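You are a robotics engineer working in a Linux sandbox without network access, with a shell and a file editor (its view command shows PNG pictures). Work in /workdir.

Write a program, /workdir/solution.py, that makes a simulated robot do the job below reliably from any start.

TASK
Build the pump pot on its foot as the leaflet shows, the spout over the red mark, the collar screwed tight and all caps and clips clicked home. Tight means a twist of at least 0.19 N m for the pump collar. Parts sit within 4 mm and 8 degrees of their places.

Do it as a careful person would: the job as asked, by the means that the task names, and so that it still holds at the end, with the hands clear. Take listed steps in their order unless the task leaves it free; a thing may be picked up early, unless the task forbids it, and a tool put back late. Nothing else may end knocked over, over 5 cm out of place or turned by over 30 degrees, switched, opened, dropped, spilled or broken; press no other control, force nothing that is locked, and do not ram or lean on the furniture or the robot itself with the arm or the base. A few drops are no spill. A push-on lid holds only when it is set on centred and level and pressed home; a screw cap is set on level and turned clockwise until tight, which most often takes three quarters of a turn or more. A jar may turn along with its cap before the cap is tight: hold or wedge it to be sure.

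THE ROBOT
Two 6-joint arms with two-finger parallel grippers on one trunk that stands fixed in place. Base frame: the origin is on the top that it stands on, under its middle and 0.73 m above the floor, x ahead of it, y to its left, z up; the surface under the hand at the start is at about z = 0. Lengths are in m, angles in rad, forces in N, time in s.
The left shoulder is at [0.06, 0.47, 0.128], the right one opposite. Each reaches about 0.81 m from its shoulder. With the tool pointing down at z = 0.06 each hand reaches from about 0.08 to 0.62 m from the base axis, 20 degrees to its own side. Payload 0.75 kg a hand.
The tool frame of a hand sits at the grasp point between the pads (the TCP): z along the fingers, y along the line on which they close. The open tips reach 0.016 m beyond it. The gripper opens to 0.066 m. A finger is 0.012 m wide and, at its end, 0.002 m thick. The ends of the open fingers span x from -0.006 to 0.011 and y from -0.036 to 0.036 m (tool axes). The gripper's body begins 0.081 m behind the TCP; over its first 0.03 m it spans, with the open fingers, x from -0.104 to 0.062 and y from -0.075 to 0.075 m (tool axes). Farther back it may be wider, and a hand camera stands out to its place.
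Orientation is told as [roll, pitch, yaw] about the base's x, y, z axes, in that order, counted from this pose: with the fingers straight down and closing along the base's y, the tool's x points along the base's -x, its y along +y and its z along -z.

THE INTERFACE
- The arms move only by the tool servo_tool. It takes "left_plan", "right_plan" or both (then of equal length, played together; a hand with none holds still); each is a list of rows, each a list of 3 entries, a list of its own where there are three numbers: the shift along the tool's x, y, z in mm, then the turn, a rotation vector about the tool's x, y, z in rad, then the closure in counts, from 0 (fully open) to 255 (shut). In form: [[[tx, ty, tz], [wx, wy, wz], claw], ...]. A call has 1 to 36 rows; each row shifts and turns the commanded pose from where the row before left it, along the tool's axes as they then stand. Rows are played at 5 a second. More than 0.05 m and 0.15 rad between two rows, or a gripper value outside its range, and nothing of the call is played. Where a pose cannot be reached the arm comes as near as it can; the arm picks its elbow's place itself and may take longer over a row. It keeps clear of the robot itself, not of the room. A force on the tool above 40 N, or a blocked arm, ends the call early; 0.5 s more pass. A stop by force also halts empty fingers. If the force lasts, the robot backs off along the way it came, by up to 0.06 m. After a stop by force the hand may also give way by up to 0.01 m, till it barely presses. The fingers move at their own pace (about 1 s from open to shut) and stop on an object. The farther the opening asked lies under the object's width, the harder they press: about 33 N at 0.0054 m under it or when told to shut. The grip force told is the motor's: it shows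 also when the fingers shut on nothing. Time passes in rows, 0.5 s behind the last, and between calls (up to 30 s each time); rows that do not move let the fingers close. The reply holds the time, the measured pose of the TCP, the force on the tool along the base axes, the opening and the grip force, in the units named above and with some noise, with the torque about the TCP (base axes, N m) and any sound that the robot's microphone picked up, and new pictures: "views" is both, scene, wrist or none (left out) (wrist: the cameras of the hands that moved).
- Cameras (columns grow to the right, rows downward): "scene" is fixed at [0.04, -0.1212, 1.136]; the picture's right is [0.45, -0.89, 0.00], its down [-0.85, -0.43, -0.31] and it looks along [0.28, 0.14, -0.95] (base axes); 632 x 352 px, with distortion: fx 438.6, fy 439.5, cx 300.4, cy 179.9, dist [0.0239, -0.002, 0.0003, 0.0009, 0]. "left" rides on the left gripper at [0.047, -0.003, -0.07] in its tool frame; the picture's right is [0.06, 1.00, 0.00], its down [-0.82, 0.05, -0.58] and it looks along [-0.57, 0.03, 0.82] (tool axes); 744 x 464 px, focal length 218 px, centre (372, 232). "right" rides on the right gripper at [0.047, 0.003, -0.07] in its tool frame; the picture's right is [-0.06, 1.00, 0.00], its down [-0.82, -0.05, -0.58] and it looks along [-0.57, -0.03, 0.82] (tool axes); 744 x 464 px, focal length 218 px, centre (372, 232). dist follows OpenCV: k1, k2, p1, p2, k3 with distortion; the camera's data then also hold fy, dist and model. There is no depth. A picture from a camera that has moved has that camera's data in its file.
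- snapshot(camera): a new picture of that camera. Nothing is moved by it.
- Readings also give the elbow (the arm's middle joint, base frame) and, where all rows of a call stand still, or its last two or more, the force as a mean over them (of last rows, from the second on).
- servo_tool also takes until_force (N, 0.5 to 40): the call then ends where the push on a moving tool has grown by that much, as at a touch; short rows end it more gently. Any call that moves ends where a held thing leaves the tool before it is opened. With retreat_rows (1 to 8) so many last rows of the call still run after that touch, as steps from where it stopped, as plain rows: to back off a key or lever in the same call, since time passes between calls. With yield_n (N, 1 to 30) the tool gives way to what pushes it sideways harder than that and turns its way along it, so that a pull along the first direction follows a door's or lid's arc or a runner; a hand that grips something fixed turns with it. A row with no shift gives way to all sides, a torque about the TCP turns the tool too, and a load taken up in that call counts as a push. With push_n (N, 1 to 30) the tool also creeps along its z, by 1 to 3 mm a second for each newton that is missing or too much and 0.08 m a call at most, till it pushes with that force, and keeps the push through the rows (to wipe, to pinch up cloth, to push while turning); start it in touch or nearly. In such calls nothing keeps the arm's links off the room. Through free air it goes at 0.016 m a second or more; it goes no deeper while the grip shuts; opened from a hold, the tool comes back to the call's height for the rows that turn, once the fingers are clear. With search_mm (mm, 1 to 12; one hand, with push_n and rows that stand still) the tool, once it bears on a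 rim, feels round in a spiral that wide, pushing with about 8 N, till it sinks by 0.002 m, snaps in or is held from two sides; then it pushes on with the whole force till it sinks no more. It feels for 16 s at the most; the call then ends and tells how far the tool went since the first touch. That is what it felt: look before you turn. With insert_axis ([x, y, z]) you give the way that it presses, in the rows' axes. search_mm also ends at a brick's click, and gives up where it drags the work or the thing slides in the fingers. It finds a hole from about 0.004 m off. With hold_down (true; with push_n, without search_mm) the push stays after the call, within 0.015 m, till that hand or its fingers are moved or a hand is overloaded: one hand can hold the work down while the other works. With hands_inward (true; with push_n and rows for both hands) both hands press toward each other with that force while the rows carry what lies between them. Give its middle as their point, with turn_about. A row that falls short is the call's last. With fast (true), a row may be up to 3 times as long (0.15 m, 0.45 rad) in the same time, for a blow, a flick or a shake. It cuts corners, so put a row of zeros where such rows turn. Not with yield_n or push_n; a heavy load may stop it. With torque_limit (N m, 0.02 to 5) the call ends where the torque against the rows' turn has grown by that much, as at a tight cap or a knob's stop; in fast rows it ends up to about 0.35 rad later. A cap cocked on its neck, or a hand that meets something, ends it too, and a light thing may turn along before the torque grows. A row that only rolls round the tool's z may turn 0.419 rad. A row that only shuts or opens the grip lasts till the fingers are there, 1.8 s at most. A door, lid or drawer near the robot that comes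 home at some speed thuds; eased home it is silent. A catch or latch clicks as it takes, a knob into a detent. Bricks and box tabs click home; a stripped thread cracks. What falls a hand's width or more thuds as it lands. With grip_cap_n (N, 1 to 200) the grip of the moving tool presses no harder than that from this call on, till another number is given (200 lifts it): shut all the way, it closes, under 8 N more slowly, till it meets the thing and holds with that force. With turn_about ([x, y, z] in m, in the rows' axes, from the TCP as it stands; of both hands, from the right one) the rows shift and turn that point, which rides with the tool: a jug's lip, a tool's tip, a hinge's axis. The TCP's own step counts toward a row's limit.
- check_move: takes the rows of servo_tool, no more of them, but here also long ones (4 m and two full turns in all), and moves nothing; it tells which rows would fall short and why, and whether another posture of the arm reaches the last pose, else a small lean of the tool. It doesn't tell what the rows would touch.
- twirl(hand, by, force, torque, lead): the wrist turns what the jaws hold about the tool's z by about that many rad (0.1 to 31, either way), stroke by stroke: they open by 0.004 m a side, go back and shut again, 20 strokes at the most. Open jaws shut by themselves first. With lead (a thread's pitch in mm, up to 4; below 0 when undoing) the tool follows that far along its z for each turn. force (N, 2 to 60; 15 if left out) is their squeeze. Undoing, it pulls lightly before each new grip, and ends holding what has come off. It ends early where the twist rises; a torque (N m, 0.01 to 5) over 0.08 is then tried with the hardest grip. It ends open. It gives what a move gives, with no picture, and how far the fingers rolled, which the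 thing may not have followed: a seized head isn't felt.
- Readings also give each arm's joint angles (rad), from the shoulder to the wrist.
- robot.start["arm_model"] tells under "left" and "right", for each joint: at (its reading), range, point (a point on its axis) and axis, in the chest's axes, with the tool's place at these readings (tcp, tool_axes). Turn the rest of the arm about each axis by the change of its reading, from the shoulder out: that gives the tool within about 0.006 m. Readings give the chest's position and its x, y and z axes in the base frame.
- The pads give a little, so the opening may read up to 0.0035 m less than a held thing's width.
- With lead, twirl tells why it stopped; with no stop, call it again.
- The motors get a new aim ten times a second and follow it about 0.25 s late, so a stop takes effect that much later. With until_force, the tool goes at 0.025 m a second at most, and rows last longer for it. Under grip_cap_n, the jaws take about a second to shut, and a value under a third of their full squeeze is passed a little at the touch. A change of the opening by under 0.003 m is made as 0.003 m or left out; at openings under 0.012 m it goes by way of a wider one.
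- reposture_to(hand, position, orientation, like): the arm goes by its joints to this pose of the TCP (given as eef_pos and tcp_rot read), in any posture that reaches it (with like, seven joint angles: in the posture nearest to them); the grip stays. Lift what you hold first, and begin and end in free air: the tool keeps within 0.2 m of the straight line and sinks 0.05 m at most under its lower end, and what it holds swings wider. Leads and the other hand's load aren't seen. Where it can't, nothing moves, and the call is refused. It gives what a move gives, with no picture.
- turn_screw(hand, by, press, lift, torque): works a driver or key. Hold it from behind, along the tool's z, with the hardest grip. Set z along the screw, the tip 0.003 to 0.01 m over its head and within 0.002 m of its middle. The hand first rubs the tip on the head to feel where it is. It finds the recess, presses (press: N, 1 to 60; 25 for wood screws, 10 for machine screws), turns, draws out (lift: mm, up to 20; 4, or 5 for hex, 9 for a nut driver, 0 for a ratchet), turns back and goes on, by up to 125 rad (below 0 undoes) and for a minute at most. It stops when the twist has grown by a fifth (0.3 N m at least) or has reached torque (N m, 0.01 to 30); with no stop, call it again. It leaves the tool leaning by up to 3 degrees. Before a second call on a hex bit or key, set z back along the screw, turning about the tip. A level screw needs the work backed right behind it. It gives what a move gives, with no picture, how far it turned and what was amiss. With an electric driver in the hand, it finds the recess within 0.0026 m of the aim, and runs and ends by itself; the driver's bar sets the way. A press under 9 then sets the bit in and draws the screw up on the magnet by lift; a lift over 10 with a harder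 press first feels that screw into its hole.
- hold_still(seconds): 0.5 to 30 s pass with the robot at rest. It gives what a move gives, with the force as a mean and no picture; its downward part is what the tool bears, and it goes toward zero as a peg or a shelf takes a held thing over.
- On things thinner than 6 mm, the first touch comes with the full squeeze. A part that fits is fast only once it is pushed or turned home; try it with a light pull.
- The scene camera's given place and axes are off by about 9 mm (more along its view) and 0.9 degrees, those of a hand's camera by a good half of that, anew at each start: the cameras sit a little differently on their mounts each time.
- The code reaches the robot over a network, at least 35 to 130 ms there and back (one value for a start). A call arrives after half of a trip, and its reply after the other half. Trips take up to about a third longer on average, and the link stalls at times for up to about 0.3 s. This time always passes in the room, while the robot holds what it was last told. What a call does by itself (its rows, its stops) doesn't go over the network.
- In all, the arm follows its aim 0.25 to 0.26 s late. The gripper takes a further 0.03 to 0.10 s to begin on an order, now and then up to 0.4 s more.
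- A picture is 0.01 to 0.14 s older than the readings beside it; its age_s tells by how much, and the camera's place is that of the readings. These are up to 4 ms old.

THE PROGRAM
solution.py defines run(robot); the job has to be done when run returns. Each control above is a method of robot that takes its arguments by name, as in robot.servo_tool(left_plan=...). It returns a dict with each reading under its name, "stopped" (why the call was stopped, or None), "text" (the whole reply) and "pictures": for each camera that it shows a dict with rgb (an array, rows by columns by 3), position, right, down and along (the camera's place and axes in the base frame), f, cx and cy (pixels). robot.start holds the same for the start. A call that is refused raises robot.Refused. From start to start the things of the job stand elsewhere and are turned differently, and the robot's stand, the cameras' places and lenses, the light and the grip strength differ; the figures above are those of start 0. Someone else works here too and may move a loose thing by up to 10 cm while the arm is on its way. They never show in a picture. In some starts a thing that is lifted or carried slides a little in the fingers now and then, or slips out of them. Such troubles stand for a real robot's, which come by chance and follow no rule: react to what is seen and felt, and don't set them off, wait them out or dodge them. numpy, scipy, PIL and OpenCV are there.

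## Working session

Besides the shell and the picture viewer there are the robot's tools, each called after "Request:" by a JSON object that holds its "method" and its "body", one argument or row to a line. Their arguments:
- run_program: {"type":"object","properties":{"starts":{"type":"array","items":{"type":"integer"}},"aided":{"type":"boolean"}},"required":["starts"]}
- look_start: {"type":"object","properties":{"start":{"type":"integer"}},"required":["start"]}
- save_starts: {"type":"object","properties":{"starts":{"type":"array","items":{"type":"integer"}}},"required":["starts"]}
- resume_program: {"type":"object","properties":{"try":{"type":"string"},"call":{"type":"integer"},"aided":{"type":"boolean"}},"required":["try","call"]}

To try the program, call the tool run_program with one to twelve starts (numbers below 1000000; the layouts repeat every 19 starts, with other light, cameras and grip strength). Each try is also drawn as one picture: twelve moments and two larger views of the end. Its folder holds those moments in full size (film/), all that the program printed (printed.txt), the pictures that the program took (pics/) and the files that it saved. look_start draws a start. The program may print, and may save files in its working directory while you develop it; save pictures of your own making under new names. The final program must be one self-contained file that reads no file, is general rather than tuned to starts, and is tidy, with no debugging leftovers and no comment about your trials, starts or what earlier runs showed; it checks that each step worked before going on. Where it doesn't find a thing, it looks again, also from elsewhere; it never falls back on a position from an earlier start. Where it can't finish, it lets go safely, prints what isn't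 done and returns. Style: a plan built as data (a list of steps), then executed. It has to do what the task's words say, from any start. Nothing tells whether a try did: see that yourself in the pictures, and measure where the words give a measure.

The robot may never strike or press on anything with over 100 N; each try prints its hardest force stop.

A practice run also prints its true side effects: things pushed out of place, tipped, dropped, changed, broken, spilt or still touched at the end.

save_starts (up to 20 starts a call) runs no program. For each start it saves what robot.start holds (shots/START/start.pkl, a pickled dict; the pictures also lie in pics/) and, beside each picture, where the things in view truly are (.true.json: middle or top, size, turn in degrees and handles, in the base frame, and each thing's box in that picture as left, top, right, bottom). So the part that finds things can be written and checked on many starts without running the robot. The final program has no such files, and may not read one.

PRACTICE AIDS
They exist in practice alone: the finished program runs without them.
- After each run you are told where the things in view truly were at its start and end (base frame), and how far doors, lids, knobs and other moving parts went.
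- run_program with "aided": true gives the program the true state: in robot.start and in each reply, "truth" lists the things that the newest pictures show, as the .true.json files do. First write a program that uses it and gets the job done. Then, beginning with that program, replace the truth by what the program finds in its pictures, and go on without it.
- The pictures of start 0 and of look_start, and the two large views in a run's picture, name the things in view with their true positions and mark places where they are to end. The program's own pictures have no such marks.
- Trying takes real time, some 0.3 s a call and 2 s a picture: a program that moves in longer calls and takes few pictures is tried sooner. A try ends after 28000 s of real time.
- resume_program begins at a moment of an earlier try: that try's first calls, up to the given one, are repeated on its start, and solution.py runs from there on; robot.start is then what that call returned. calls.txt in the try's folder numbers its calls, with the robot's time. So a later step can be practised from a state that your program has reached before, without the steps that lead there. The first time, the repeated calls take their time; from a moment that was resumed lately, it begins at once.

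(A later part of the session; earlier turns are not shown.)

```bash
cd /workdir && cat src/s3_see.py src/s4_arm.py
```

```text
# ---------------------------------------------------------------- pictures

def fingertips(width):
    """The front half of the two fingers, in the tool's frame."""
    half = width * 500
    return Shape(blocks=[[(x, side * half, 16) for x in (-2.1, 8.3)]
                         + [(x, side * (half + y), -32) for x in (-16.6, 17.9) for y in (3.4, 21)] for side in (-1, 1)])


def finger_backs(width):
    half = width * 500
    return Shape(blocks=[[(x, side * (half + y), z) for z, xs, ys in ((-30, (-17, 18), (2.5, 22)),
                                                                      (-52, (-28, 29), (4.5, 29)),
                                                                      (-62, (-28, 29), (5, 29)))
                          for x in xs for y in ys] for side in (-1, 1)])


class View:
    """A picture, the pose T of its camera, and the pixels that the robot itself leaves free."""

    def __init__(self, picture):
        rgb, self.f = picture["rgb"], picture["f"]
        self.centre = np.array([picture["cx"], picture["cy"]]) - 0.5
        if "dist" in picture:
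            given, wanted = (np.array([[self.f, 0, self.centre[0]], [0, fy, self.centre[1]], [0, 0, 1]])
                             for fy in (picture["fy"], self.f))
            rgb = cv2.undistort(rgb, given, np.array(picture["dist"]), None, wanted)
        self.rgb = rgb
        axes = np.c_[picture["right"], picture["down"], picture["along"]]
        self.T = self.told = pose(Rotation.from_matrix(axes).as_matrix(), picture["position"])
        self.free = np.zeros(rgb.shape[:2], np.uint8)
        self.free[4:-4, 4:-4] = 1
        self.own = []       # (shape, pose) of the fingers next to the camera

    def pixels(self, local):
        return local[..., :2] / np.maximum(local[..., 2:], 1e-3) * self.f + self.centre

    def project(self, points):
        return self.pixels(apply(inv(self.T), points))

    def mask(self, points):
        """Takes the convex hull of the points out of the free pixels."""
        local = apply(inv(self.T), points)
        if (local[:, 2] > 0.004).sum() > 2:
            corners = np.clip(self.pixels(local[local[:, 2] > 0.004]), -3e4, 3e4).astype(np.int32)
            cv2.fillConvexPoly(self.free, cv2.convexHull(corners), 0)

    def sees(self, uv):
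        rows, columns = self.free.shape
        return self.free[np.clip(uv[..., 1] + 0.5, 0, rows - 1).astype(int),
                         np.clip(uv[..., 0] + 0.5, 0, columns - 1).astype(int)] > 0

    def outline(self, shape, T, others=(), spacing=3.0):
        """Where the edges of a shape at T show: points in the base frame, their pixels and normals there."""
        M = inv(self.T) @ T
        eye = inv(M)[:3, 3]
        step = spacing * max(norm(eye - shape.middle), 0.06) / self.f
        points, tangents, normals, rim = shape.edges(eye, step)
        local = apply(M, points)
        uv = self.pixels(local)
        keep = (local[:, 2] > 0.01) & self.sees(uv)
        middle = apply(T, shape.middle) - self.T[:3, 3]
        for other, at in list(others) + self.own:
            there = apply(at, other.middle) - self.T[:3, 3]
            nearest = middle * np.clip(there @ middle / (middle @ middle), 0, 1)
            if keep.any() and norm(there - nearest) < other.radius + shape.radius:
                into = inv(at) @ T
                keep[keep] = ~other.hides(apply(into, eye), apply(into, points[keep] + normals[keep] * 5e-4))
        points, tangents, normals, rim, local, uv = (a[keep] for a in (points, tangents, normals, rim, local, uv))
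        across_edge = unit(self.pixels(local + tangents @ M[:3, :3].T * 1e-4) - uv)[:, ::-1] * [1, -1]
        outward = self.pixels(local + normals @ M[:3, :3].T * 1e-4) - uv
        across_edge *= np.where((outward * across_edge).sum(1) < 0, -1, 1)[:, None]
        return apply(T, points), uv, across_edge, rim

    def sample(self, image, uv):
        flat = uv.reshape(len(uv), -1, 2).astype(np.float32)
        values = cv2.remap(image, flat, None, cv2.INTER_CUBIC, borderMode=cv2.BORDER_REPLICATE)
        return values.reshape(uv.shape[:-1] + image.shape[2:])

    def steps(self, uv, normals, reach):
        """The steps in colour along each normal, every half pixel out to the reach: offsets and strengths."""
        d = np.arange(-reach - 1.25, reach + 1.3, 0.5)
        beside = np.array([-1.3, 0, 1.3])[:, None] * (normals[:, ::-1] * [1, -1])[:, None, None]
        colours = self.sample(self.rgb.astype(np.float32),
                              uv[:, None, None] + d[:, None, None] * normals[:, None, None] + beside).mean(2)
        rise = norm(colours[:, 3:] - colours[:, :-3])
        before, here, after = rise[:, :-2], rise[:, 1:-1], rise[:, 2:]
        peak = (here > before) & (here >= after)
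        offsets = d[1:-4] + 0.75 + 0.25 * peak * (before - after) / np.minimum(before - 2 * here + after, -1e-6)
        contrast = here / (6 + 0.1 * colours.mean(2)[:, 2:-3])
        return offsets, peak * contrast ** 2 / (1 + contrast ** 2)

    def gradients(self, points, normals):
        """How many pixels each edge point moves along its normal for a shift of 1 m along each base axis."""
        local = apply(inv(self.T), points)
        slope = np.c_[normals, -(normals * local[:, :2]).sum(1) / local[:, 2]] * self.f / local[:, 2:]
        return slope @ self.T[:3, :3].T


def nearest_steps(offsets, strengths, blur):
    """For every place along each normal: the step that draws an edge there most, and its strength."""
    count = offsets.shape[1]
    best, drawn, strength = np.zeros(offsets.shape), offsets.copy(), np.zeros(offsets.shape)
    for k in range(-min(int(5 * blur), count - 1), min(int(5 * blur), count - 1) + 1):
        here, there = np.s_[:, max(-k, 0):count - max(k, 0)], np.s_[:, max(k, 0):count + min(k, 0)]
        pull = strengths[there] * np.exp(-0.5 * (k / 2 / blur) ** 2)
        wins = pull > best[here]
        for table, value in ((best, pull), (drawn, offsets[there]), (strength, strengths[there])):
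            np.copyto(table[here], value, where=wins)
    return drawn, strength


@dataclass
class Fit:
    T: np.ndarray
    match: float = 0.0      # the share of the edges that the pictures bear out
    count: int = 0          # how many edge points were in view


def fit(shape, T, views, spread, frame=None, others=()):
    """Moves a shape from T till its edges lie on those of the pictures.

    The spread says how far it may be off: three turns and three shifts in the given frame, or in the base's axes
    about its middle. Many guesses are drawn to the edges together, and the best one is kept.
    """
    frame = pose(position=apply(T, shape.middle)) if frame is None else frame
    spread, state, result = np.array(spread, float), np.zeros(6), Fit(T)
    for guesses, scatter, farthest in ((150, 1.0, 36), (40, 0.3, 10), (1, 0.0, 4), (1, 0.0, 3)):
        moved = frame @ twist(state * spread)
        seen = [(view, *view.outline(shape, moved @ inv(frame) @ T, others, 4.5 if guesses > 1 else 3.0)[:3])
                for view in views]
        seen = [entry for entry in seen if len(entry[1]) > 3]
        if not seen:
            return Fit(T)
        slopes = np.vstack([view.gradients(points, normals) for view, points, _, normals in seen]) @ frame[:3, :3]
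        levers = (np.vstack([entry[1] for entry in seen]) - moved[:3, 3]) @ frame[:3, :3]
        J = np.c_[np.cross(levers, slopes), slopes] * spread
        reach = int(np.clip(2.5 * scatter * np.percentile(norm(J), 90) + 3, 3, farthest))
        offsets, strengths = map(np.vstack, zip(*(view.steps(uv, n, reach) for view, _, uv, n in seen)))
        trust = min(1.0, 60 / len(J))
        tried = RANDOM.normal(0, scatter, (guesses, 6))
        tried[0] = 0
        products, rows = (J[:, :, None] * J[:, None]).reshape(-1, 36), np.arange(len(J))
        for blur in (min(reach / 4, 4.0), min(reach / 5, 2.2), 1.2 if guesses > 1 else 0.8):
            drawn, strength = nearest_steps(offsets, strengths, blur)
            for _ in range(3):
                at = tried @ J.T
                column = np.clip(2 * (at + reach) + 0.5, 0, 4 * reach).astype(int)
                miss = drawn[rows, column] - at
                weight = strength[rows, column] * np.exp(-0.5 * (miss / blur) ** 2)
                score = weight.sum(1) * trust - 0.5 * ((state + tried) ** 2).sum(1)
                gain = trust * 2 / blur ** 2
                tried = tried + np.linalg.solve((weight @ products).reshape(-1, 6, 6) * gain + np.eye(6),
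                                                ((weight * miss) @ J * gain - state - tried)[..., None])[..., 0]
        state = state + tried[score.argmax()]
        result = Fit(frame @ twist(state * spread) @ inv(frame) @ T, weight[score.argmax()].mean(), len(J))
    return result


# ---------------------------------------------------------------- the arms

UPPER_ARM, UPPER_BEND, FOREARM, HAND = np.hypot(0.3, 0.06), np.arctan2(0.06, 0.3), 0.3, 0.2
JOINT_LOW = np.array([-2.9, -1.7, 0.42, -2.93, 0.22, -2.93])        # the wrist is never straightened
JOINT_HIGH = np.array([2.9, 1.15, 3.0, 2.93, 2.08, 2.93])
STIFFNESS = np.array([170.0, 230.0, 300.0, 60.0, 80.0, 20.0])                       # N m / rad
FRICTION = np.array([1.5, 16, 5.5, 1.5, 5, 2]) / 1000       # how far a moving joint lags behind its aim
SAG = np.array([0, -5, 0, 2, 0, 0]) / 1000
NEAR_ENOUGH = np.array([1.5, 4, 3, 3, 3, 4]) / 1000
ROLL_PITCH_YAW_ZERO = np.diag([-1.0, 1.0, -1.0])
SPHERE = unit(np.array([p for p in np.ndindex(3, 3, 3) if p != (1, 1, 1)]) - 1.0)


def hand_balls(width):
    """Balls (x, y, z, radius) that fill the hand, with the room that each piece of it is to be given."""
    balls = [(x, y, -0.096, 0.024) for x in (-0.016, 0.016) for y in np.linspace(-0.06, 0.06, 5)]
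    balls += [(0.054, 0, -0.078, 0.02), (-0.082, 0, -0.108, 0.037), (-0.045, 0, -0.12, 0.028),
              (0, 0, -0.125, 0.04), (0, 0, -0.165, 0.047), (0, 0, -0.2, 0.047)]
    for back in (0.002, 0.007, 0.014, 0.024, 0.038, 0.054, 0.07, 0.083):
        inner, outer = 0.07 * back, min(0.44 * back + 0.0005, 0.028)
        radius = (outer - inner) / 2
        low, high = max(-0.0021 - 0.36 * back, -0.029), min(0.0083 + 0.24 * back, 0.026)
        balls += [(x, side * (width / 2 + inner + radius), 0.016 - back, radius + 0.03 * back)
                  for side in (-1, 1) for x in np.linspace(low + radius, high - radius, 3)]
    return np.array(balls)


class Arm:
    """One arm. Its joint angles q are those that it reads; poses are true ones, by way of the calibration."""

    def __init__(self, robot, side):
        self.robot, self.side = robot, side
        self.sign = -1 if side == "left" else 1
        self.shoulder = np.array([0.06, -0.47 * self.sign, 0.128])
        self.home = np.array([0.0, -0.35, 1.75, 0.0, 1.55, 0.0])
        self.errors = np.zeros(17)      # joint offsets, tilt and shift of the base, turn and shift of the camera
        self.mount = None               # the camera in the tool's frame, as the robot tells it
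        self.sag, self.way = SAG.copy(), np.zeros(6)
        self.read(robot.start)
        self.aim, self.claw = self.q.copy(), 0
        self.sounds = []

    # ---- kinematics

    def links(self, q):
        """The poses of upper arm, forearm and tool of an arm without errors."""
        q = np.moveaxis(q, -1, 0)
        upper = shift(*self.shoulder) @ turn(Z, self.sign * q[0]) @ turn(Y, q[1])
        fore = upper @ shift(0.06, 0, 0.3) @ turn(Y, q[2])
        wrist = turn(Z, self.sign * q[3]) @ turn(Y, q[4]) @ turn(Z, self.sign * q[5])
        return upper, fore, fore @ shift(z=FOREARM) @ wrist @ shift(z=HAND)

    def solve(self, T):
        """The joint angles of an arm without errors; NaN where T is out of reach."""
        wrist = T[..., :3, 3] - T[..., :3, 2] * HAND - self.shoulder
        heading = np.arctan2(wrist[..., 1], wrist[..., 0])
        cosine = ((wrist ** 2).sum(-1) - UPPER_ARM ** 2 - FOREARM ** 2) / (2 * UPPER_ARM * FOREARM)
        bend = np.arccos(np.clip(cosine, -1, 1))
        lean = (np.arctan2(norm(wrist[..., :2]), wrist[..., 2])
                - np.arctan2(FOREARM * np.sin(bend), UPPER_ARM + FOREARM * np.cos(bend)))
        M = turn(Y, -lean - bend) @ turn(Z, -heading) @ T
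        roll = self.sign * np.arctan2(M[..., 1, 2], M[..., 0, 2])
        spin = self.sign * np.arctan2(M[..., 2, 1], -M[..., 2, 0])
        q = np.stack([self.sign * heading, lean - UPPER_BEND, bend + UPPER_BEND, roll,
                      np.arccos(np.clip(M[..., 2, 2], -1, 1)), spin], -1)
        return np.where((abs(cosine) < 1)[..., None], q, np.nan)

    def base(self, errors):
        return shift(*self.shoulder) @ twist(np.r_[errors[6:8], 0, errors[8:11]]) @ shift(*-self.shoulder)

    def tool(self, q=None, errors=None):
        q, errors = self.q if q is None else q, self.errors if errors is None else errors
        return self.base(errors) @ self.links(q + errors[:6])[2]

    def lens(self, errors=None):
        """The camera in the tool's frame."""
        return self.mount @ twist((self.errors if errors is None else errors)[11:])

    def joints(self, T):
        """The joint angles that bring the tool to T; NaN where there are none."""
        q = self.solve(inv(self.base(self.errors)) @ T) - self.errors[:6]
        return np.where(((q > JOINT_LOW) & (q < JOINT_HIGH)).all(-1)[..., None], q, np.nan)

    def balls(self, q, in_hand):
        """The middles and radii of balls that fill the arm and those given in the tool's frame."""
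        upper, fore, tool = (self.base(self.errors) @ link for link in self.links(q + self.errors[:6]))
        on_upper = np.array([(0, 0, 0.12, 0.05), (0, 0, 0.19, 0.045), (0, 0, 0.25, 0.045), (0, 0, 0.3, 0.05)])
        on_fore = np.c_[np.zeros((6, 2)), np.linspace(0, 0.25, 6), (0.06, 0.05, 0.04, 0.04, 0.045, 0.045)]
        sets = ((upper, on_upper), (fore, on_fore), (tool, in_hand))
        middles = [balls[:, :3] @ np.swapaxes(T[..., :3, :3], -1, -2) + T[..., None, :3, 3] for T, balls in sets]
        return np.concatenate(middles, -2), np.concatenate([balls[:, 3] for _, balls in sets])

    def give(self, point, wrench):
        """How far the aim has to lie beyond the joints for the tool to exert a torque and force at a point."""
        T = self.tool()
        motions = [untwist(shift(*-point) @ self.tool(self.q + step) @ inv(T) @ shift(*point)) / 1e-4
                   for step in np.eye(6) * 1e-4]
        return np.array(motions) @ wrench / STIFFNESS

    # ---- motion

    def read(self, reply):
        rotation = Rotation.from_euler("xyz", reply[self.side + "_tcp_rot"]).as_matrix() @ ROLL_PITCH_YAW_ZERO
        coarse = np.array(reply[self.side + "_joint angles"])[[0, 1, 3, 4, 5, 6]]
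        fine = self.solve(pose(rotation, reply[self.side + "_eef_pos"]))
        self.q = fine if abs(fine - coarse).max() < 0.03 else coarse
        self.width = reply[self.side + "_width"]
        self.force = np.array(reply[self.side + "_force"])
        self.torque = np.array(reply[self.side + "_ft_torque"])

    def play(self, aims, **options):
        """Sends the motors through a list of joint aims, one row each unless they lie too far apart."""
        qs = [self.aim]
        for aim in aims:
            step = abs(aim - qs[-1])
            count = int(max(step.sum() / 0.14, step @ [0.8, 0.8, 0.5, 0.2, 0.2, 0] / 0.048)) + 1
            move = untwist(inv(self.links(qs[-1])[2]) @ self.links(aim)[2])
            if norm(move[:3]) < 0.145 and norm(move[3:]) < 0.048 and step.max() < 0.16:
                count = 1
            qs.extend(np.linspace(qs[-1], aim, count + 1)[1:])
        poses = self.links(np.array(qs))[2]
        moves = [untwist(inv(a) @ b) for a, b in zip(poses, poses[1:])]
        rows = [[(move[3:] * 1000).tolist(), move[:3].tolist(), self.claw] for move in moves]
        for first in range(0, len(rows), 36):
            plan = {self.side + "_plan": rows[first:first + 36]}
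            if len(rows) > 4 and "hand would fall short" in self.robot.check_move(**plan)["text"]:
                raise Trouble(f"the {self.side} arm cannot go that way")
            reply = self.robot.servo_tool(**plan, **options)
            self.read(reply)
            self.aim = qs[min(first + 36, len(rows))]
            self.sounds += [line for line in reply["text"].splitlines() if line.startswith("heard")]
            if reply["stopped"]:
                self.aim = self.q.copy()
                raise Trouble(f"the {self.side} arm was stopped: {reply['stopped']}")
            if "out of reach" in reply["text"] or abs(self.q - self.aim).max() > 0.15:
                self.aim = self.q + self.sag + self.way * FRICTION
                raise Trouble(f"the {self.side} arm did not get where it was sent")
        return reply

    def travel(self, waypoints, pace=1.0):
        """Goes through joint angles, gently at both ends, leading each joint by the lag of its friction."""
        path = np.vstack([np.linspace(a, b, 21)[:-1] for a, b in zip([self.q] + waypoints, waypoints)] + waypoints[-1:])
        tools = self.links(path)[2]
        effort = np.maximum(norm(np.diff(tools[:, :3, 3], axis=0)) / 0.04, norm(np.diff(path, axis=0)) / 0.13) / pace
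        done = np.r_[0, np.cumsum(effort + 1e-9)]
        count = int(done[-1] + min(done[-1] * 2, 3)) + 1
        speed = np.minimum(np.minimum(np.arange(count) + 1, np.arange(count, 0, -1) * 0.7), 3)
        marks = np.cumsum(speed) / speed.sum() * done[-1]
        qs = np.array([np.interp(marks, done, column) for column in path.T]).T
        aims = []
        for before, q in zip(np.vstack([self.q, qs]), qs):
            self.way = np.where(abs(q - before) > NEAR_ENOUGH / count, np.sign(q - before), self.way)
            aims.append(q + self.sag + self.way * FRICTION)
        self.play(aims)
        self.learn(qs[-1], 0.4)

    def learn(self, wanted, gain):
        self.sag = np.clip(self.sag + gain * np.clip(wanted - self.q, -0.008, 0.008), SAG - 0.035, SAG + 0.035)

    def reach(self, T):
        q = self.joints(T)
        if np.isnan(q).any():
            raise Trouble(f"the {self.side} arm cannot reach that far")
        return q

    def glide(self, T, pace=0.5):
        """Moves the tool to T along a straight line."""
        start = self.tool()
        move = untwist(inv(start) @ T)
        count = int(max(norm(move[3:]) / 0.015, norm(move[:3]) / 0.1)) + 1
        qs = [self.reach(start @ twist(move * (k + 1) / count)) for k in range(count)]
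        if abs(np.diff([self.q] + qs, axis=0)).max() > 0.8:
            raise Trouble(f"the {self.side} wrist would have to swing round")
        self.travel(qs, pace)

    def nudge(self, T, gain=0.5, beyond=0.0):
        """One small step toward T; in free air it learns how the joints sag."""
        wanted = self.reach(T)
        moving = abs(wanted - self.q) > NEAR_ENOUGH
        self.way = np.where(moving, np.sign(wanted - self.q), self.way)
        self.play([wanted + self.sag + self.way * FRICTION + beyond])
        self.learn(wanted, gain * (moving | (FRICTION < 0.003)))

    def settle(self, T, point=PAD, within=0.0005, tries=8):
        """Nudges till a point of the tool lies where it does at T."""
        for attempt in range(tries):
            now = self.tool()
            miss = apply(T, point) - apply(now, point)
            if max(norm(miss * [1, 1, 0.4]), 0.06 * norm(untwist(inv(now) @ T)[:3])) < within * (1 + attempt / 8):
                break
            self.nudge(T)

    def jaws(self, width):
        self.claw = int(np.clip(round(255 * (1 - width / FULL_OPEN)), 0, 255))
        self.play([self.aim])
```

```bash
cd /workdir && cat src/s5_plan.py src/s7_job.py
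```

```text
# ---------------------------------------------------------------- where things are, and ways between them

BACK_OFF = 0.055        # how far behind a grasp the hand comes in from and goes back to
STROKE = 5              # the length of a stroke round the collar, in 24ths of a turn
MAST = Shape([(0, 0), (50, 0), (50, 50), (42, 62), (38, 105), (0, 105)],
             [box(-26, 26, -26, 26, 95, 96) + box(-260, -100, -60, 60, 699, 700)])
ARM_BASE = Shape([(0, 0), (105, 0), (105, 22), (75, 22), (75, 85), (62, 185), (0, 185)])
NEIGHBOURS = Shape(blocks=[box(-400, 900, 730, 1200, 0, 450), box(-400, 900, -1200, -730, 0, 450)])
SHELF = Shape(blocks=[prism([(0, 115), (0, 145), (-140, 385), (-300, 385), (-300, 115)], 215),
                      box(-215, 215, -300, -40, 0, 115), box(-900, 900, -300, -90, 0, 95),
                      box(-900, 900, -400, -220, 0, 900)])


@dataclass
class Hold:
    """A way to hold a part at one place."""
    arm: Arm
    start: np.ndarray       # the pose of the part
    grasp: np.ndarray       # the tool in the part's frame
    width: float
    cost: float


def opening_for(width, room=0.018):
    return min(width + room, FULL_OPEN)


def best_of(costs, count):
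    """The indices of the lowest finite costs."""
    return [np.unravel_index(k, costs.shape) for k in costs.argsort(None)[:count] if np.isfinite(costs.flat[k])]


class Scene:
    def __init__(self, arms):
        self.arms = arms
        self.at = {}        # the pose of each thing that is known and in no hand
        self.held = {}      # arm: (name of the part, the tool in the part's frame)
        self.shelf = shift(0.46, 0.05) @ turn(Z, np.pi / 2)

    def other(self, arm):
        return self.arms[arm is self.arms[0]]

    def things(self, but=()):
        return [(PARTS[name].shape, T) for name, T in self.at.items() if name not in but]

    def fixtures(self):
        bases = [(ARM_BASE, shift(*(arm.shoulder + arm.errors[8:11])[:2])) for arm in self.arms]
        return bases + [(MAST, shift()), (NEIGHBOURS, shift()), (SHELF, self.shelf)]

    def load(self, arm):
        """Balls in the tool's frame for the hand as it is, with what it holds."""
        balls = hand_balls(arm.width)
        if arm in self.held:
            name, grasp = self.held[arm]
            points = apply(inv(grasp), PARTS[name].shape.points)
            balls = np.vstack([balls, np.c_[points, np.zeros(len(points))]])
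        return balls

    def clearance(self, arm, q, in_hand, things=None, mind_other=True, most=0.03):
        """The gap between an arm and all else for each row of joint angles, as far as it is under most."""
        middles, radii = arm.balls(q, in_hand)
        gaps = np.minimum(middles[..., 2] - radii, most)
        gaps[:, :4] = most
        corner0, corner1 = middles.min((0, 1)), middles.max((0, 1))
        for shape, T in self.fixtures() + (self.things() if things is None else things):
            middle = apply(T, shape.middle)
            if norm(middle - np.clip(middle, corner0, corner1)) < shape.radius + most + 0.06:
                local = apply(inv(T), middles)
                near = np.maximum(shape.low - local, local - shape.high).max(-1) < radii + most
                near[:, :4] &= shape is not ARM_BASE
                gaps[near] = np.minimum(gaps[near], shape.distance(local[near]) - radii[np.nonzero(near)[1]])
        own = norm(middles[:, 10:, None] - middles[:, None, :3]).min(-1) - radii[10:] - 0.04
        gaps[:, 10:] = np.minimum(gaps[:, 10:], own)
        if mind_other:
            other = self.other(arm)
            centres, sizes = other.balls(other.q, self.load(other))
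            near = norm(centres - np.clip(centres, corner0, corner1)) < sizes + most + 0.06
            for centre, size in zip(centres[near], sizes[near]):
                gaps = np.minimum(gaps, norm(middles - centre) - radii - size)
        return gaps.min(1)

    def route(self, arm, goal, margin=0.02):
        """Waypoints from where the arm is to the goal that keep clear of everything."""
        in_hand = self.load(arm)
        ends = np.array([arm.q, goal])
        end_gaps = self.clearance(arm, ends, in_hand)
        end_tools = arm.tool(ends)

        def is_clear(waypoints):
            legs = zip([arm.q] + waypoints, waypoints)
            path = np.vstack([np.linspace(a, b, int(abs(a - b) @ [3, 3, 2, 1, 1, 1] / 0.15) + 2) for a, b in legs])
            away = norm(arm.tool(path)[:, None, :3, 3] - end_tools[:, :3, 3])
            needed = np.minimum((end_gaps - 0.002 + 0.15 * away).min(1), margin)
            return all((self.clearance(arm, path[k::3], in_hand) > needed[k::3]).all()
                       for k in range(min(3, len(path))))

        if is_clear([goal]):
            return [goal]
        for attempt in range(250):
            wild = min(attempt / 50, 1.0)
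            vias = []
            for T in end_tools:
                inward = unit((arm.shoulder - T[:3, 3]) * [1, 1, 0])
                move = (UP * RANDOM.uniform(0, 0.1 + 0.2 * wild) + inward * RANDOM.uniform(0, 0.15 * wild)
                        + RANDOM.normal(0, 0.05 * wild, 3) * [1, 1, 0])
                via = arm.joints(shift(*move) @ T)
                vias += [] if np.isnan(via).any() else [via]
            if attempt > 15 and attempt % 2:
                between = np.mean(vias if len(vias) == 2 else ends, axis=0)
                share = RANDOM.uniform(0.2, 1)
                vias.insert(1, between + share * (arm.home - between) * [RANDOM.uniform(), 1, 1, 1, 1, 0])
            if is_clear(vias + [goal]):
                return vias + [goal]
        raise Trouble(f"the {arm.side} arm has no free way")

    def rate(self, arm, tools, width, rise, things, slack=0.0):
        """The cost of each tool pose, with the ways from it back along the fingers and straight up."""
        flat = tools.reshape(-1, 4, 4)
        qs = arm.joints(np.array([flat, flat @ shift(z=-BACK_OFF), shift(z=rise) @ flat, flat @ shift(z=-0.02),
                                  shift(z=rise / 2) @ flat]))
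        q = qs[0]
        strain = (3 * np.exp(-(qs[..., 4] / 0.3) ** 2) + 2 * np.exp((JOINT_LOW[2] - qs[..., 2]) / 0.25)).max(0)
        cost = strain + 0.15 * q[:, 3] ** 2 + 0.04 * q[:, 5] ** 2 + 5 * np.maximum(abs(qs - q).max((0, 2)) - 0.6, 0)
        cost, gap = np.nan_to_num(cost, nan=np.inf), np.full(len(q), np.inf)
        for station in qs:
            live = np.isfinite(cost) & (gap > 0)
            if live.any():
                gap[live] = np.minimum(gap[live], slack + self.clearance(arm, station[live], hand_balls(width),
                                                                         things, False, 0.012))
        return np.where(gap > 0, cost + 0.004 / (abs(gap) + 0.002), np.inf).reshape(tools.shape[:-2])

    def rate_grasps(self, arm, name, T, rise, room):
        """The cost of each grasp of a part at T, with the fingers that much wider than the part."""
        part = PARTS[name]
        costs = np.empty(part.grasps.shape[:2])
        things = self.things([name]) + [(part.shape, T)]
        for width in np.unique(part.widths):
            kinds = part.widths == width
            costs[kinds] = self.rate(arm, T @ part.grasps[kinds], opening_for(width, room), rise, things)
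        return costs + 0.6 * part.pitches[:, None] ** 2

    def best_hold(self, name, arm, start, taking, setting):
        """The cheapest grasp that does at both ends, by their costs."""
        part = PARTS[name]
        total = taking + (setting if part.keyed else setting.min(1, keepdims=True))
        kind, spin = np.unravel_index(total.argmin(), total.shape)
        return Hold(arm, start, part.grasps[kind, spin], part.widths[kind], total[kind, spin])

    def screwing_holds(self):
        """A grasp on the tower, and one on the collar for the other hand from which it is free to make a stroke."""
        shoulder, collar = self.at["shoulder"], self.at["collar"]
        tower, part, pairs = PARTS["tower"], PARTS["collar"], []
        for arm in self.arms:
            helper = self.other(arm)
            holding = self.rate(helper, shoulder @ tower.grasps, FULL_OPEN, 0.0, self.things())
            turning = self.rate_grasps(arm, "collar", collar, 0.04, 0.006)
            turning = np.max([np.roll(turning, k, 1) for k in range(STROKE + 1)], 0)
            for kind, spin in best_of(turning, 12):
                grasps = part.grasps[kind, np.arange(spin, spin - STROKE - 1, -1)]
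                qs = arm.joints(collar @ grasps)
                if not abs(np.diff(qs, axis=0)).max() < 0.8:
                    continue
                middles, radii = arm.balls(qs, hand_balls(FULL_OPEN))
                for index in best_of(holding, 30):
                    centres, sizes = helper.balls(helper.joints(shoulder @ tower.grasps[index]), hand_balls(FULL_OPEN))
                    gap = (norm(middles[:, :, None] - centres) - radii[:, None] - sizes).min()
                    if gap > 0.004:
                        pairs.append((turning[kind, spin] + holding[index] + 0.02 / gap,
                                      Hold(helper, shoulder, tower.grasps[index], tower.widths[0], holding[index]),
                                      Hold(arm, collar, grasps[0], part.widths[0], turning[kind, spin])))
        if not pairs:
            raise Trouble("the hands have no room to screw the collar on")
        return min(pairs, key=lambda pair: pair[0])[1:]

    def free_spots(self, name, rest, count):
        """Poses in which the part can be put on the table, with room round it, where both arms reach."""
        part = PARTS[name]
        spots = np.c_[RANDOM.uniform((0.12, -0.3), (0.42, 0.3), (600, 2)), np.full(600, 0.006)]
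        angles = RANDOM.uniform(0, 2 * np.pi, 600)
        outline = apply(rest, part.shape.points[::len(part.shape.points) // 40 + 1])
        points = (outline @ turn(Z, -angles)[:, :3, :3] + spots[:, None]).reshape(-1, 3)
        room = np.full(len(points), 0.05)
        for shape, T in self.fixtures() + self.things([name]):
            near = norm(points - apply(T, shape.middle)) < shape.radius + 0.05
            room[near] = np.minimum(room[near], shape.distance(apply(inv(T), points[near])))
            if shape.radius < part.shape.radius:
                room.reshape(600, -1)[norm(spots - T[:3, 3]) < norm(outline[:, :2]).max()] = 0
        room = room.reshape(600, -1).min(1)
        order = np.argsort(0.06 * abs(spots[:, 1]) - room + RANDOM.uniform(0, 0.02, 600))
        return [shift(*spots[k, :2]) @ turn(Z, angles[k]) @ rest for k in order if room[k] > 0.01][:count]

    def next_move(self, name, goal, rise):
        """How to take a part, and where to set it down on the way if no one grasp brings it to its goal."""
        part = PARTS[name]
        taking = []
        for alike in [np.eye(4)] + [part.flip] * (part.flip is not None):
            taking += [(arm, self.at[name] @ alike, self.rate_grasps(arm, name, self.at[name] @ alike, 0.04, 0.018))
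                       for arm in self.arms]

        def best_to(costs):
            return min((self.best_hold(name, arm, T, first, costs[arm]) for arm, T, first in taking),
                       key=lambda hold: hold.cost)

        setting = {arm: self.rate_grasps(arm, name, goal, rise, 0.008) for arm in self.arms}
        hold = best_to(setting)
        best, stop = hold.cost, None
        for rest in part.rests:
            for spot in self.free_spots(name, rest, 20) if best > (4.5 if rest is part.rests[0] else 60) else []:
                there = {arm: self.rate_grasps(arm, name, spot, 0.04, 0.018) for arm in self.arms}
                first = best_to(there)
                onward = min(self.best_hold(name, arm, spot, there[arm], setting[arm]).cost for arm in self.arms)
                if 0.5 * first.cost + min(onward, 50) + 1 < best:
                    best, hold, stop = 0.5 * first.cost + min(onward, 50) + 1, first, spot
        if not np.isfinite(best):
            raise Trouble(f"no hand can take the {name}")
        self.at[name] = hold.start
        return hold, stop


# ---------------------------------------------------------------- the job

@dataclass
class Step:
    part: str
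    height: float           # of its underside in the finished pot, in mm
    entry: float            # how far above that it first meets the pot
    lift: float = 0.0       # how far above that it has to be carried, if farther
    let_go: float = 0.0     # how far above that the fingers have to let it go
    press: float = 0.0      # the force that clicks it home
    offset: float = 0.0     # from the axis toward the red mark


PLAN = [
    Step("ball ring", 8, 8),
    Step("bottom pan", 16, 16),
    Step("pivot cap", 20, 12, press=25),
    Step("liner seat", 19.5, 16),
    Step("glass liner", 38, 8),
    Step("steel jacket", 20.5, 24, lift=152),
    Step("trim band", 44, 107, let_go=102),
    Step("neck seal", 152, 20, let_go=18.5),
    Step("shoulder", 141, 10, lift=36, press=20),
    Step("riser tube", 52, 119, lift=171, let_go=52),
    Step("spout", 163.5, 10, press=25, offset=56.3),
    Step("bellows", 186.5, 37, let_go=20),
    Step("spring", 189.5, 25, lift=34, let_go=12),
    Step("push plate", 216, 7),
    Step("collar", 218, 6, lift=27),
    Step("press cap", 238, 8, press=25),
    Step("handle", 163.5, 13, press=25),
]

SEARCH = [(0, 0)] + [(r * np.cos(a), r * np.sin(a)) for r, count in ((0.0013, 5), (0.0026, 8))
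                     for a in np.arange(count) * 2 * np.pi * 3 / count]
ON_TABLE = np.array([0.01, 0.01, 0.08, 0.004, 0.004, 0.0007])
ON_POT = np.array([0.02, 0.02, 0.04, 0.002, 0.002, 0.002])
THREAD = 0.003 / (2 * np.pi)
IN_HAND = np.array([0.05, 0.08, 0.03, 0.0015, 0.0007, 0.002])


class Job:
    def __init__(self, robot):
        self.robot = robot
        self.arms = [Arm(robot, side) for side in ("left", "right")]
        self.scene = Scene(self.arms)
        for arm in self.arms:
            arm.mount = inv(arm.links(arm.q)[2]) @ View(robot.start["pictures"][arm.side]).told

    # ---- looking

    def look(self, arm):
        view = View(arm.play([arm.aim], views="wrist")["pictures"][arm.side])
        view.q, view.tool = arm.q, arm.tool()
        view.T = view.tool @ arm.lens()
        view.own = [(fingertips(arm.width + 0.001), view.tool)]
        for corners in finger_backs(arm.width).blocks:
            view.mask(apply(view.tool, corners))
        other = self.scene.other(arm)
        for middle, radius in zip(*other.balls(other.q, hand_balls(other.width))):
            view.mask(middle + SPHERE * radius)
        return view

    def go(self, arm, T):
        q = arm.joints(T)
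        if np.isnan(q).any():
            raise Trouble(f"the {arm.side} arm cannot reach that far")
        arm.travel(self.scene.route(arm, q), 0.7 if arm in self.scene.held else 1.0)

    def park(self, arm):
        if abs(arm.q - arm.home)[:3].max() > 0.1:
            arm.travel(self.scene.route(arm, arm.home))

    def locate(self, name, views, spread=ON_TABLE):
        found = fit(PARTS[name].shape, self.scene.at[name], views, spread, others=self.scene.things([name]))
        if found.match > 0.25:
            self.scene.at[name] = found.T
        return found

    def measure_hold(self, arm, view, spread=IN_HAND):
        name, grasp = self.scene.held[arm]
        found = fit(PARTS[name].shape, view.tool @ inv(grasp), [view], spread, view.tool @ shift(*PAD),
                    self.scene.things())
        if found.match > 0.25:
            self.scene.held[arm] = name, inv(found.T) @ view.tool
        return found

    # ---- handling

    def approach(self, name, hold, spread=ON_TABLE):
        arm, scene, part = hold.arm, self.scene, PARTS[name]
        arm.jaws(opening_for(hold.width))
        T = scene.at[name] @ hold.grasp
        self.go(arm, T @ shift(z=-BACK_OFF))
        before = scene.at[name]
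        found = self.locate(name, [self.look(arm)], spread)
        if not part.keyed and part.spins > 2:
            scene.at[name] = scene.at[name] @ turn(Z, -yaw_of(inv(before) @ scene.at[name]))
        T = scene.at[name] @ hold.grasp
        arm.glide(T @ shift(z=-0.022))
        arm.settle(T @ shift(z=-0.022), within=0.0015)
        arm.glide(T @ shift(z=-0.004), 0.25)
        arm.nudge(T @ shift(z=-0.002))
        arm.settle(T, within=0.0008)
        return T

    def screw(self):
        scene = self.scene
        holding, turning = scene.screwing_holds()
        helper, arm = holding.arm, turning.arm
        self.park(arm)
        self.approach("shoulder", holding, ON_POT)
        helper.jaws(0)
        self.approach("collar", turning, ON_POT)
        collar, turned, twists, tight = scene.at["collar"], 0.0, [], False

        def tool_at(angle):
            return shift(z=-THREAD * min(turned, 4 * np.pi)) @ collar @ turn(Z, -angle) @ turning.grasp

        while not tight and turned < 8 * np.pi:
            arm.jaws(0)
            angle, rise = 0.0, np.zeros(1)
            while angle < STROKE * np.pi / 12 and not tight:
                step = 0.14 if rise[-1] < 0.14 else 0.035
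                angle, turned = angle + step, turned + step
                arm.nudge(tool_at(angle), 0, arm.give(collar[:3, 3], [0, 0, 0, 0, 0, -3]))
                twists.append(-arm.torque @ arm.tool()[:3, 2])
                rise = np.array(twists) - min(np.percentile(twists, 30), 0.15)
                tight = len(rise) > 1 and rise[-2:].min() > 0.42 or len(rise) > 16 and rise[-16:].min() > 0.24
            arm.nudge(arm.tool(), 0)
            arm.jaws(FULL_OPEN)
            if not tight:
                arm.travel([arm.reach(tool_at(back)) for back in np.linspace(angle, 0, 7)[1:]])
                arm.settle(tool_at(0), within=0.0012, tries=3)
        log('screwed', turned, np.round(twists, 2).tolist())
        scene.at["collar"] = shift(z=-0.006) @ collar
        arm.glide(arm.tool() @ shift(z=-BACK_OFF), 0.3)
        helper.jaws(FULL_OPEN)
        helper.glide(helper.tool() @ shift(z=-BACK_OFF), 0.3)
        view = self.look(arm)
        self.locate("collar", [view], ON_POT)
        self.locate("shoulder", [view], ON_POT)

    def take(self, name, hold):
        arm, scene, part = hold.arm, self.scene, PARTS[name]
        self.park(scene.other(arm))
        T = self.approach(name, hold)
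        arm.jaws(hold.width - part.dent)
        scene.held[arm] = name, inv(scene.at.pop(name)) @ arm.tool()
        arm.glide(shift(z=0.04) @ T, 0.25)
        self.measure_hold(arm, self.look(arm))

    def aim_at(self, arm, goal, rise):
        """The tool pose that puts the held part at the goal, turned about its axis as suits the arm best."""
        name, grasp = self.scene.held[arm]
        part = PARTS[name]
        spins = np.arange(1 if part.keyed else part.spins) * 2 * np.pi / part.spins
        goals = goal @ turn(Z, spins)
        costs = self.scene.rate(arm, goals @ grasp, opening_for(arm.width, 0.006), rise, self.scene.things(), 0.003)
        if not np.isfinite(costs.min()):
            raise Trouble(f"the hand has no room to set the {name} down")
        return goals[costs.argmin()]

    def lower(self, arm, T, point, force, until, entry):
        """Goes straight down toward the tool pose T, pressing harder, up to the force, wherever it is held up."""
        def height():
            return (apply(arm.tool(), point) - apply(T, point))[2]

        push, arm.sounds = 0.0, []
        while height() > until + 0.0007 and push < force and not arm.sounds:
            before = height()
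            wanted = max(before - 0.003, until - 0.0005)
            arm.nudge(shift(z=wanted) @ T, 0.35 * (wanted > entry),
                      arm.give(apply(arm.tool(), point), [0, 0, 0, 0, 0, -push]))
            gained = before - height()
            push = push + 3 if gained < 0.0006 else max(push - 800 * gained, 0)
        return height()

    def set_down(self, arm, goal, entry, lift, let_go=0.0, press=0.0):
        scene = self.scene
        name = scene.held[arm][0]
        goal = self.aim_at(arm, shift(z=let_go) @ goal, lift - let_go + 0.015)
        entry -= let_go
        self.go(arm, shift(z=lift - let_go + 0.015) @ goal @ scene.held[arm][1])
        self.measure_hold(arm, self.look(arm), IN_HAND / 2)
        point = inv(scene.held[arm][1])[:3, 3]
        for aside in SEARCH:
            T = shift(*aside) @ goal @ scene.held[arm][1]
            arm.glide(shift(z=entry + 0.008) @ T, 0.25)
            arm.settle(shift(z=entry + 0.005) @ T, point, 0.0007, 4)
            left = self.lower(arm, T, point, 5, 0.0 if let_go else -0.01, entry)
            if left < max(entry - 0.004, 0.003) or arm.sounds:
                break
        if press and not arm.sounds:
            self.lower(arm, T, point, press, -0.01, 1)
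        arm.nudge(arm.tool(), 0)
        arm.jaws(opening_for(arm.width, 0.008))
        scene.at[name] = shift(z=-let_go) @ goal
        del scene.held[arm]
        arm.glide(arm.tool() @ shift(z=-BACK_OFF), 0.3)
        return self.locate(name, [self.look(arm)], [0.04, 0.04, 0.04, 0.002, 0.002, 0.003])

    def place_of(self, step):
        return self.scene.at["foot"] @ shift(0, -step.offset / 1000, step.height / 1000)

    def fit_part(self, step):
        goal, entry, let_go = self.place_of(step), step.entry / 1000, step.let_go / 1000
        lift = max(step.lift / 1000, entry)
        while True:
            hold, stop = self.scene.next_move(step.part, shift(z=let_go) @ goal, lift - let_go + 0.015)
            self.take(step.part, hold)
            if stop is None:
                return self.set_down(hold.arm, goal, entry, lift, let_go, step.press)
            self.set_down(hold.arm, stop, 0.004, 0.02)
```

```bash
cd /workdir && cat src/dbg.py m1.py mk ed.py sh.py lg; ls runs; ls src
```

```text
# ======== development harness
import pickle, os, time, sys
np.set_printoptions(precision=1,suppress=True,linewidth=200)
NAMES={'turntable foot':'foot','wide glass liner':'glass liner','pump bellows':'bellows','pump spring':'spring','pot shoulder':'shoulder','pouring spout':'spout','pump collar':'collar','carrying handle':'handle','handle rest':'handle holder','tube stand':'riser stand'}
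class Spy:
    def __init__(s,r,n=0): LOGF[0]=open('log.txt','w');s.r=r;s.start=r.start;s.Refused=r.Refused;s.n=n;s.clock=r.start.get('clock',0);s.truth={};s.note(r.start)
    def note(s,d):
        for t in d.get('truth') or []: s.truth[NAMES.get(t['name'],t['name'])]=t
    def __getattr__(s,k):
        def f(**kw):
            assert s.clock<LIMIT[0],'dev time limit';d=getattr(s.r,k)(**kw);s.n+=1;s.clock=d.get('clock',s.clock);s.note(d)
            for l in d['text'].split('\n'):
                if not l.startswith(('left_','right_','chest','clock','left joints','right joints','taken','stops so')) and l.strip(): log('  >>',l[:200])
            return d
        return f
LIMIT=[1500];SPY=[None];LOGF=[None]
def log(*a): print('[%d %.0f]'%(SPY[0].n,SPY[0].clock) if SPY[0] else '',*a,flush=True,file=LOGF[0] or sys.stdout)
def dmm(T): x=untwist(T);return '%s° %smm'%(np.degrees(x[:3]),x[3:]*1e3)
def nameof(shape): return next((n for n,p in PARTS.items() if p.shape is shape),'?')
def overlay(v,shape,Ts,others=(),n=300,half=None):
    P=apply(Ts[-1],shape.middle);a=P-v.T[:3,3];D=norm(a);a=a/D;r=unit(np.cross(v.T[:3,1],a));d=np.cross(a,r);half=half or min(shape.radius*1.25+.008,D*1.3)
    uu,vv=np.meshgrid(*[np.linspace(-half,half,n)]*2);m=v.project(P+uu[...,None]*r+vv[...,None]*d).astype('f')
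    im=np.ascontiguousarray((255*(cv2.remap(v.rgb,m[...,0],m[...,1],cv2.INTER_CUBIC)[...,::-1]/255.)**.65).astype('uint8'))
    for T,c in zip(Ts[::-1],((0,255,0),(255,0,255))):
        Xp=v.outline(shape,T,others,max(3,half/D*v.f/14))[0]-v.T[:3,3]
        for w in (np.c_[Xp@r,Xp@d]/(Xp@a)[:,None]*D/half+1)/2*(n-1): cv2.circle(im,tuple((np.clip(w,-99,999)*16).astype(int).tolist()),13,c,-1,cv2.LINE_AA,4)
    return im
def vdict(v): return {k:x for k,x in v.__dict__.items() if k!='own'}|{'own':[([b*1000 for b in sh.blocks],T) for sh,T in v.own]}
def unv(d):
    v=View.__new__(View);v.__dict__.update(d);v.own=[(Shape(blocks=b),T) for b,T in d['own']];return v
_fit=fit;FITS=[0];QUIET=[False]
def fit(shape,T,views,spread,frame=None,others=(),**kw):
    r=_fit(shape,T,views,spread,frame,others,**kw)
    if QUIET[0] or not SPY[0]: return r
    n=nameof(shape);t=SPY[0].truth.get(n);FITS[0]+=1;tag='%04d_%d_%s'%(SPY[0].n,FITS[0],n.replace(' ',''))
    F=pose(position=apply(T,shape.middle)) if frame is None else frame
    log('fit',n,'m%.2f n%d'%(r.match,r.count),'moved',dmm(inv(F)@r.T@inv(T)@F),'mid',apply(r.T,shape.middle)*1e3,'tilt %.1f'%np.degrees(tilt_of(r.T)),*(['true',np.array(t['centre'])*1e3,t['tilt'],t['yaw']] if t else []))
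    os.makedirs('fits',exist_ok=True)
    for k,v in enumerate(views[:3]):
        im=overlay(v,shape,[r.T],others);cv2.putText(im,tag+' %.2f'%r.match,(2,12),0,.42,(0,0,255));cv2.imwrite('fits/%s_%d.jpg'%(tag,k),im)
    if SAVEFITS: pickle.dump((n,T,[vdict(v) for v in views],spread,frame,[(nameof(s),a) for s,a in others],r.T,t),open('fits/%s.pkl'%tag,'wb'))
    return r
SAVEFITS=True
def trace(cls,name,show=lambda *a,**k:''):
    f=getattr(cls,name)
    def g(*a,**k):
        r=f(*a,**k);log(name,show(r,*a,**k));return r
    setattr(cls,name,g)
trace(Scene,'next_move',lambda r,s,n,*a,**k:'%s %s w%.0f cost %.1f pitch %.0f stop %s'%(n,r[0].arm.side,r[0].width*1e3,r[0].cost,np.degrees(np.pi-tilt_of(r[0].grasp)),None if r[1] is None else r[1][:2,3]*1e3))
trace(Arm,'jaws',lambda r,s,*a,**k:'%s %.1f'%(s.side,s.width*1e3))
trace(Arm,'settle',lambda r,s,T,point=PAD,*a,**k:str((apply(s.tool(),point)-apply(T,point))*1e3)+' %.1f°'%np.degrees(norm(untwist(inv(T)@s.tool())[:3])))
_play=Arm.play;WATCH=[None]
def play(s,aims,**k):
    r=_play(s,aims,**k)
    if WATCH[0]: T,p=WATCH[0];log('   at',(apply(s.tool(),p)-apply(T,p))*1e3,'%.1f°'%np.degrees(norm(untwist(inv(T)@s.tool())[:3])),'F',s.force,'w%.1f'%(s.width*1e3))
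    return r
Arm.play=play
_lower=Job.lower
def lower(s,arm,T,point,*a,**k):
    WATCH[0]=(T,point) if VERBOSE else None
    try: r=_lower(s,arm,T,point,*a,**k)
    finally: WATCH[0]=None
    log('lower',(apply(arm.tool(),point)-apply(T,point))*1e3,'F',arm.force);return r
Job.lower=lower;VERBOSE=True
def save(job,tag):
    S=dict(n=SPY[0].n,at=job.scene.at,shelf=job.scene.shelf,held={a.side:v for a,v in job.scene.held.items()},arms=[{k:v for k,v in a.__dict__.items() if k!='robot'} for a in job.arms],job={k:v for k,v in job.__dict__.items() if k not in('robot','arms','scene')})
    pickle.dump(S,open('ck_%s.pkl'%tag,'wb'));log('== checkpoint',tag)
def restore(robot,path):
    S=pickle.load(open(path,'rb'));SPY[0]=Spy(robot,S['n']);job=Job.__new__(Job);job.robot=SPY[0];job.arms=[]
    for d in S['arms']: a=Arm.__new__(Arm);a.__dict__.update(d);a.robot=SPY[0];job.arms.append(a);a.__dict__.setdefault('sag',SAG.copy());a.__dict__.setdefault('way',np.zeros(6))
    job.scene=Scene(job.arms);job.scene.at=S['at'];job.scene.shelf=S['shelf'];job.scene.held={a:S['held'][a.side] for a in job.arms if a.side in S['held']};job.__dict__.update(S['job']);return job
def start1(robot):
    SPY[0]=Spy(robot);job=Job(SPY[0]);D=np.radians
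    for a,(off,base,cam) in zip(job.arms,START1):
        a.errors=np.r_[D(off),D(base[:2]),np.array(base[2:])/1e3,D(cam[:3]),np.array(cam[3:])/1e3]
    at=job.scene.at
    for n,t in SPY[0].truth.items(): at[n]=shift(*t['centre'][:2])@turn(Z,D(t['yaw']))
    at['foot']=at['foot']@shift(0,.006);at['press cap']=shift(.517,-.411);at['riser stand']=shift(.5147,-.0881)
    at['handle holder']=shift(.4729,.0997)@turn(Z,D(103.9));at['handle']=at['handle holder']@shift(z=.007)
    at['riser tube']=shift(.4796,-.0891,.0159)@turn(Z,D(-110.1))@turn(Y,D(83.1))@shift(z=-.067)
    at['spout']=shift(.0611,-.0721,.0067)@turn(Z,D(178.7))@turn(Y,-np.pi/2)
    at['steel jacket']=shift(.409,.377,.054)@turn(Z,D(JY))@turn(Y,np.pi/2)@shift(z=-.065)
    job.scene.shelf=shift(.515,.05)@turn(Z,np.pi/2)
    return job
JY=37.3
START1=[([-0.678, 0.668, -0.021, 2.142, -0.486, 2.189], [-0.098, -0.656, -1.897, 1.747, -0.979], [0.234, -0.217, 0.936, -1.277, 3.38, 3.645]), ([0.9, -0.035, -0.512, -2.711, -1.296, -0.264], [-0.161, 0.362, -6.164, 1.787, -0.754], [0.012, -0.108, -0.073, 0.418, -5.305, -8.555])]
SURVEY=[[0.4, 0.2, 1.2, 0.5, 1.6, 1.5],[0.1, 0.0, 1.5, 0.6, 1.6, 1.4],[0.0, -0.7, 2.1, 0.4, 1.4, 2.2],[1.1, 0.1, 1.5, -0.6, 1.5, 1.6],[1.2, 0.4, 1.0, 0.4, 1.8, 1.2],[1.5, 0.6, 0.8, -0.7, 1.7, -1.1],[0.7, -0.1, 1.5, -0.4, 1.9, -1.7],[0.5, -0.6, 2.2, -0.6, 1.6, -1.6],[0.1, -0.2, 1.7, -0.3, 1.6, -1.5]]
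def run(robot):
    SPY[0]=Spy(robot);job=Job(SPY[0]);V=[];sc=job.scene
    sc.at['slab']=shift();PARTS['slab']=Part(Shape(blocks=[box(-100,900,-900,900,0,150)]),'')
    def look(a):
        v=job.look(a);d=vdict(v);d['side']=a.side;d['width']=a.width;V.append(d)
    L,R=job.arms
    look(R);job.park(R);look(L)
    for a in (L,R):
        for q in SURVEY: a.travel(sc.route(a,np.array(q)));look(a);log((a.q-q)*1e3)
        job.park(a);look(a)
    pickle.dump(dict(V=V,truth=SPY[0].truth,mount=[a.mount for a in job.arms]),open('survey.pkl','wb'))
    a=L;T=a.links(a.home+[.1,0,0,0,0,0])[2];e=Rotation.from_matrix(T[:3,:3]@ROLL_PITCH_YAW_ZERO).as_euler('xyz')
    r=job.robot.reposture_to(hand='left',position=T[:3,3].tolist(),orientation=e.tolist(),like=np.insert(a.home,2,0).tolist());a.read(r);log('repost',(a.q-a.home)*1e3)
#!/bin/bash
# ./mk main.py : development build
cd /workdir; cat src/s[0-9]*.py src/dbg.py $1 > solution.py; python -c "import ast;ast.parse(open('solution.py').read())"
def sub(f,a,b):
    f='/workdir/src/'+{'1':'s1_geom','2':'s2_parts','3':'s3_see','4':'s4_arm','5':'s5_plan','6':'s6_survey','7':'s7_job','d':'dbg'}[str(f)]+'.py'
    s=open(f).read();assert s.count(a)==1,(f,a,s.count(a));open(f,'w').write(s.replace(a,b))
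import sys,glob,cv2,numpy as np
# sh.py RUN pattern... -> v/a.png
run=glob.glob('runs/%s*'%sys.argv[1])[0];fs=[]
for p in sys.argv[2:] or ['']: fs+=sorted(glob.glob(run+'/fits/*%s*.jpg'%p))
ims=[cv2.resize(cv2.imread(f),(300,300)) for f in fs[:30]];c=min(len(ims),5)
while len(ims)%c: ims.append(np.zeros_like(ims[0]))
cv2.imwrite('v/a.png',np.vstack([np.hstack(ims[i:i+c]) for i in range(0,len(ims),c)]));print(len(fs))
#!/bin/bash
# ./lg RUN [from-pattern] : short log
f=$(ls -d runs/$1*|head -1)/log.txt
grep -v "   at \|] settle\|] jaws" $f | cut -c1-175 | sed -n "/${2:-.}/,\$p"
002_start1
003_start1
004_start0
005_start0
006_start1
006_start3
006_start6
007_start1
008_start1
009_start1
010_start1
011_start1
012_start1
013_start1
014_start1
015_start1
016_start1
017_start1
018_start1
019_start1
020_start1
021_start1
022_start1
023_start1
024_start1
025_start1
026_start1
027_start0
027_start13
027_start2
027_start4
027_start5
027_start7
027_start8
027_start9
dbg.py
s1_geom.py
s2_parts.py
s3_see.py
s4_arm.py
s5_plan.py
s7_job.py
```

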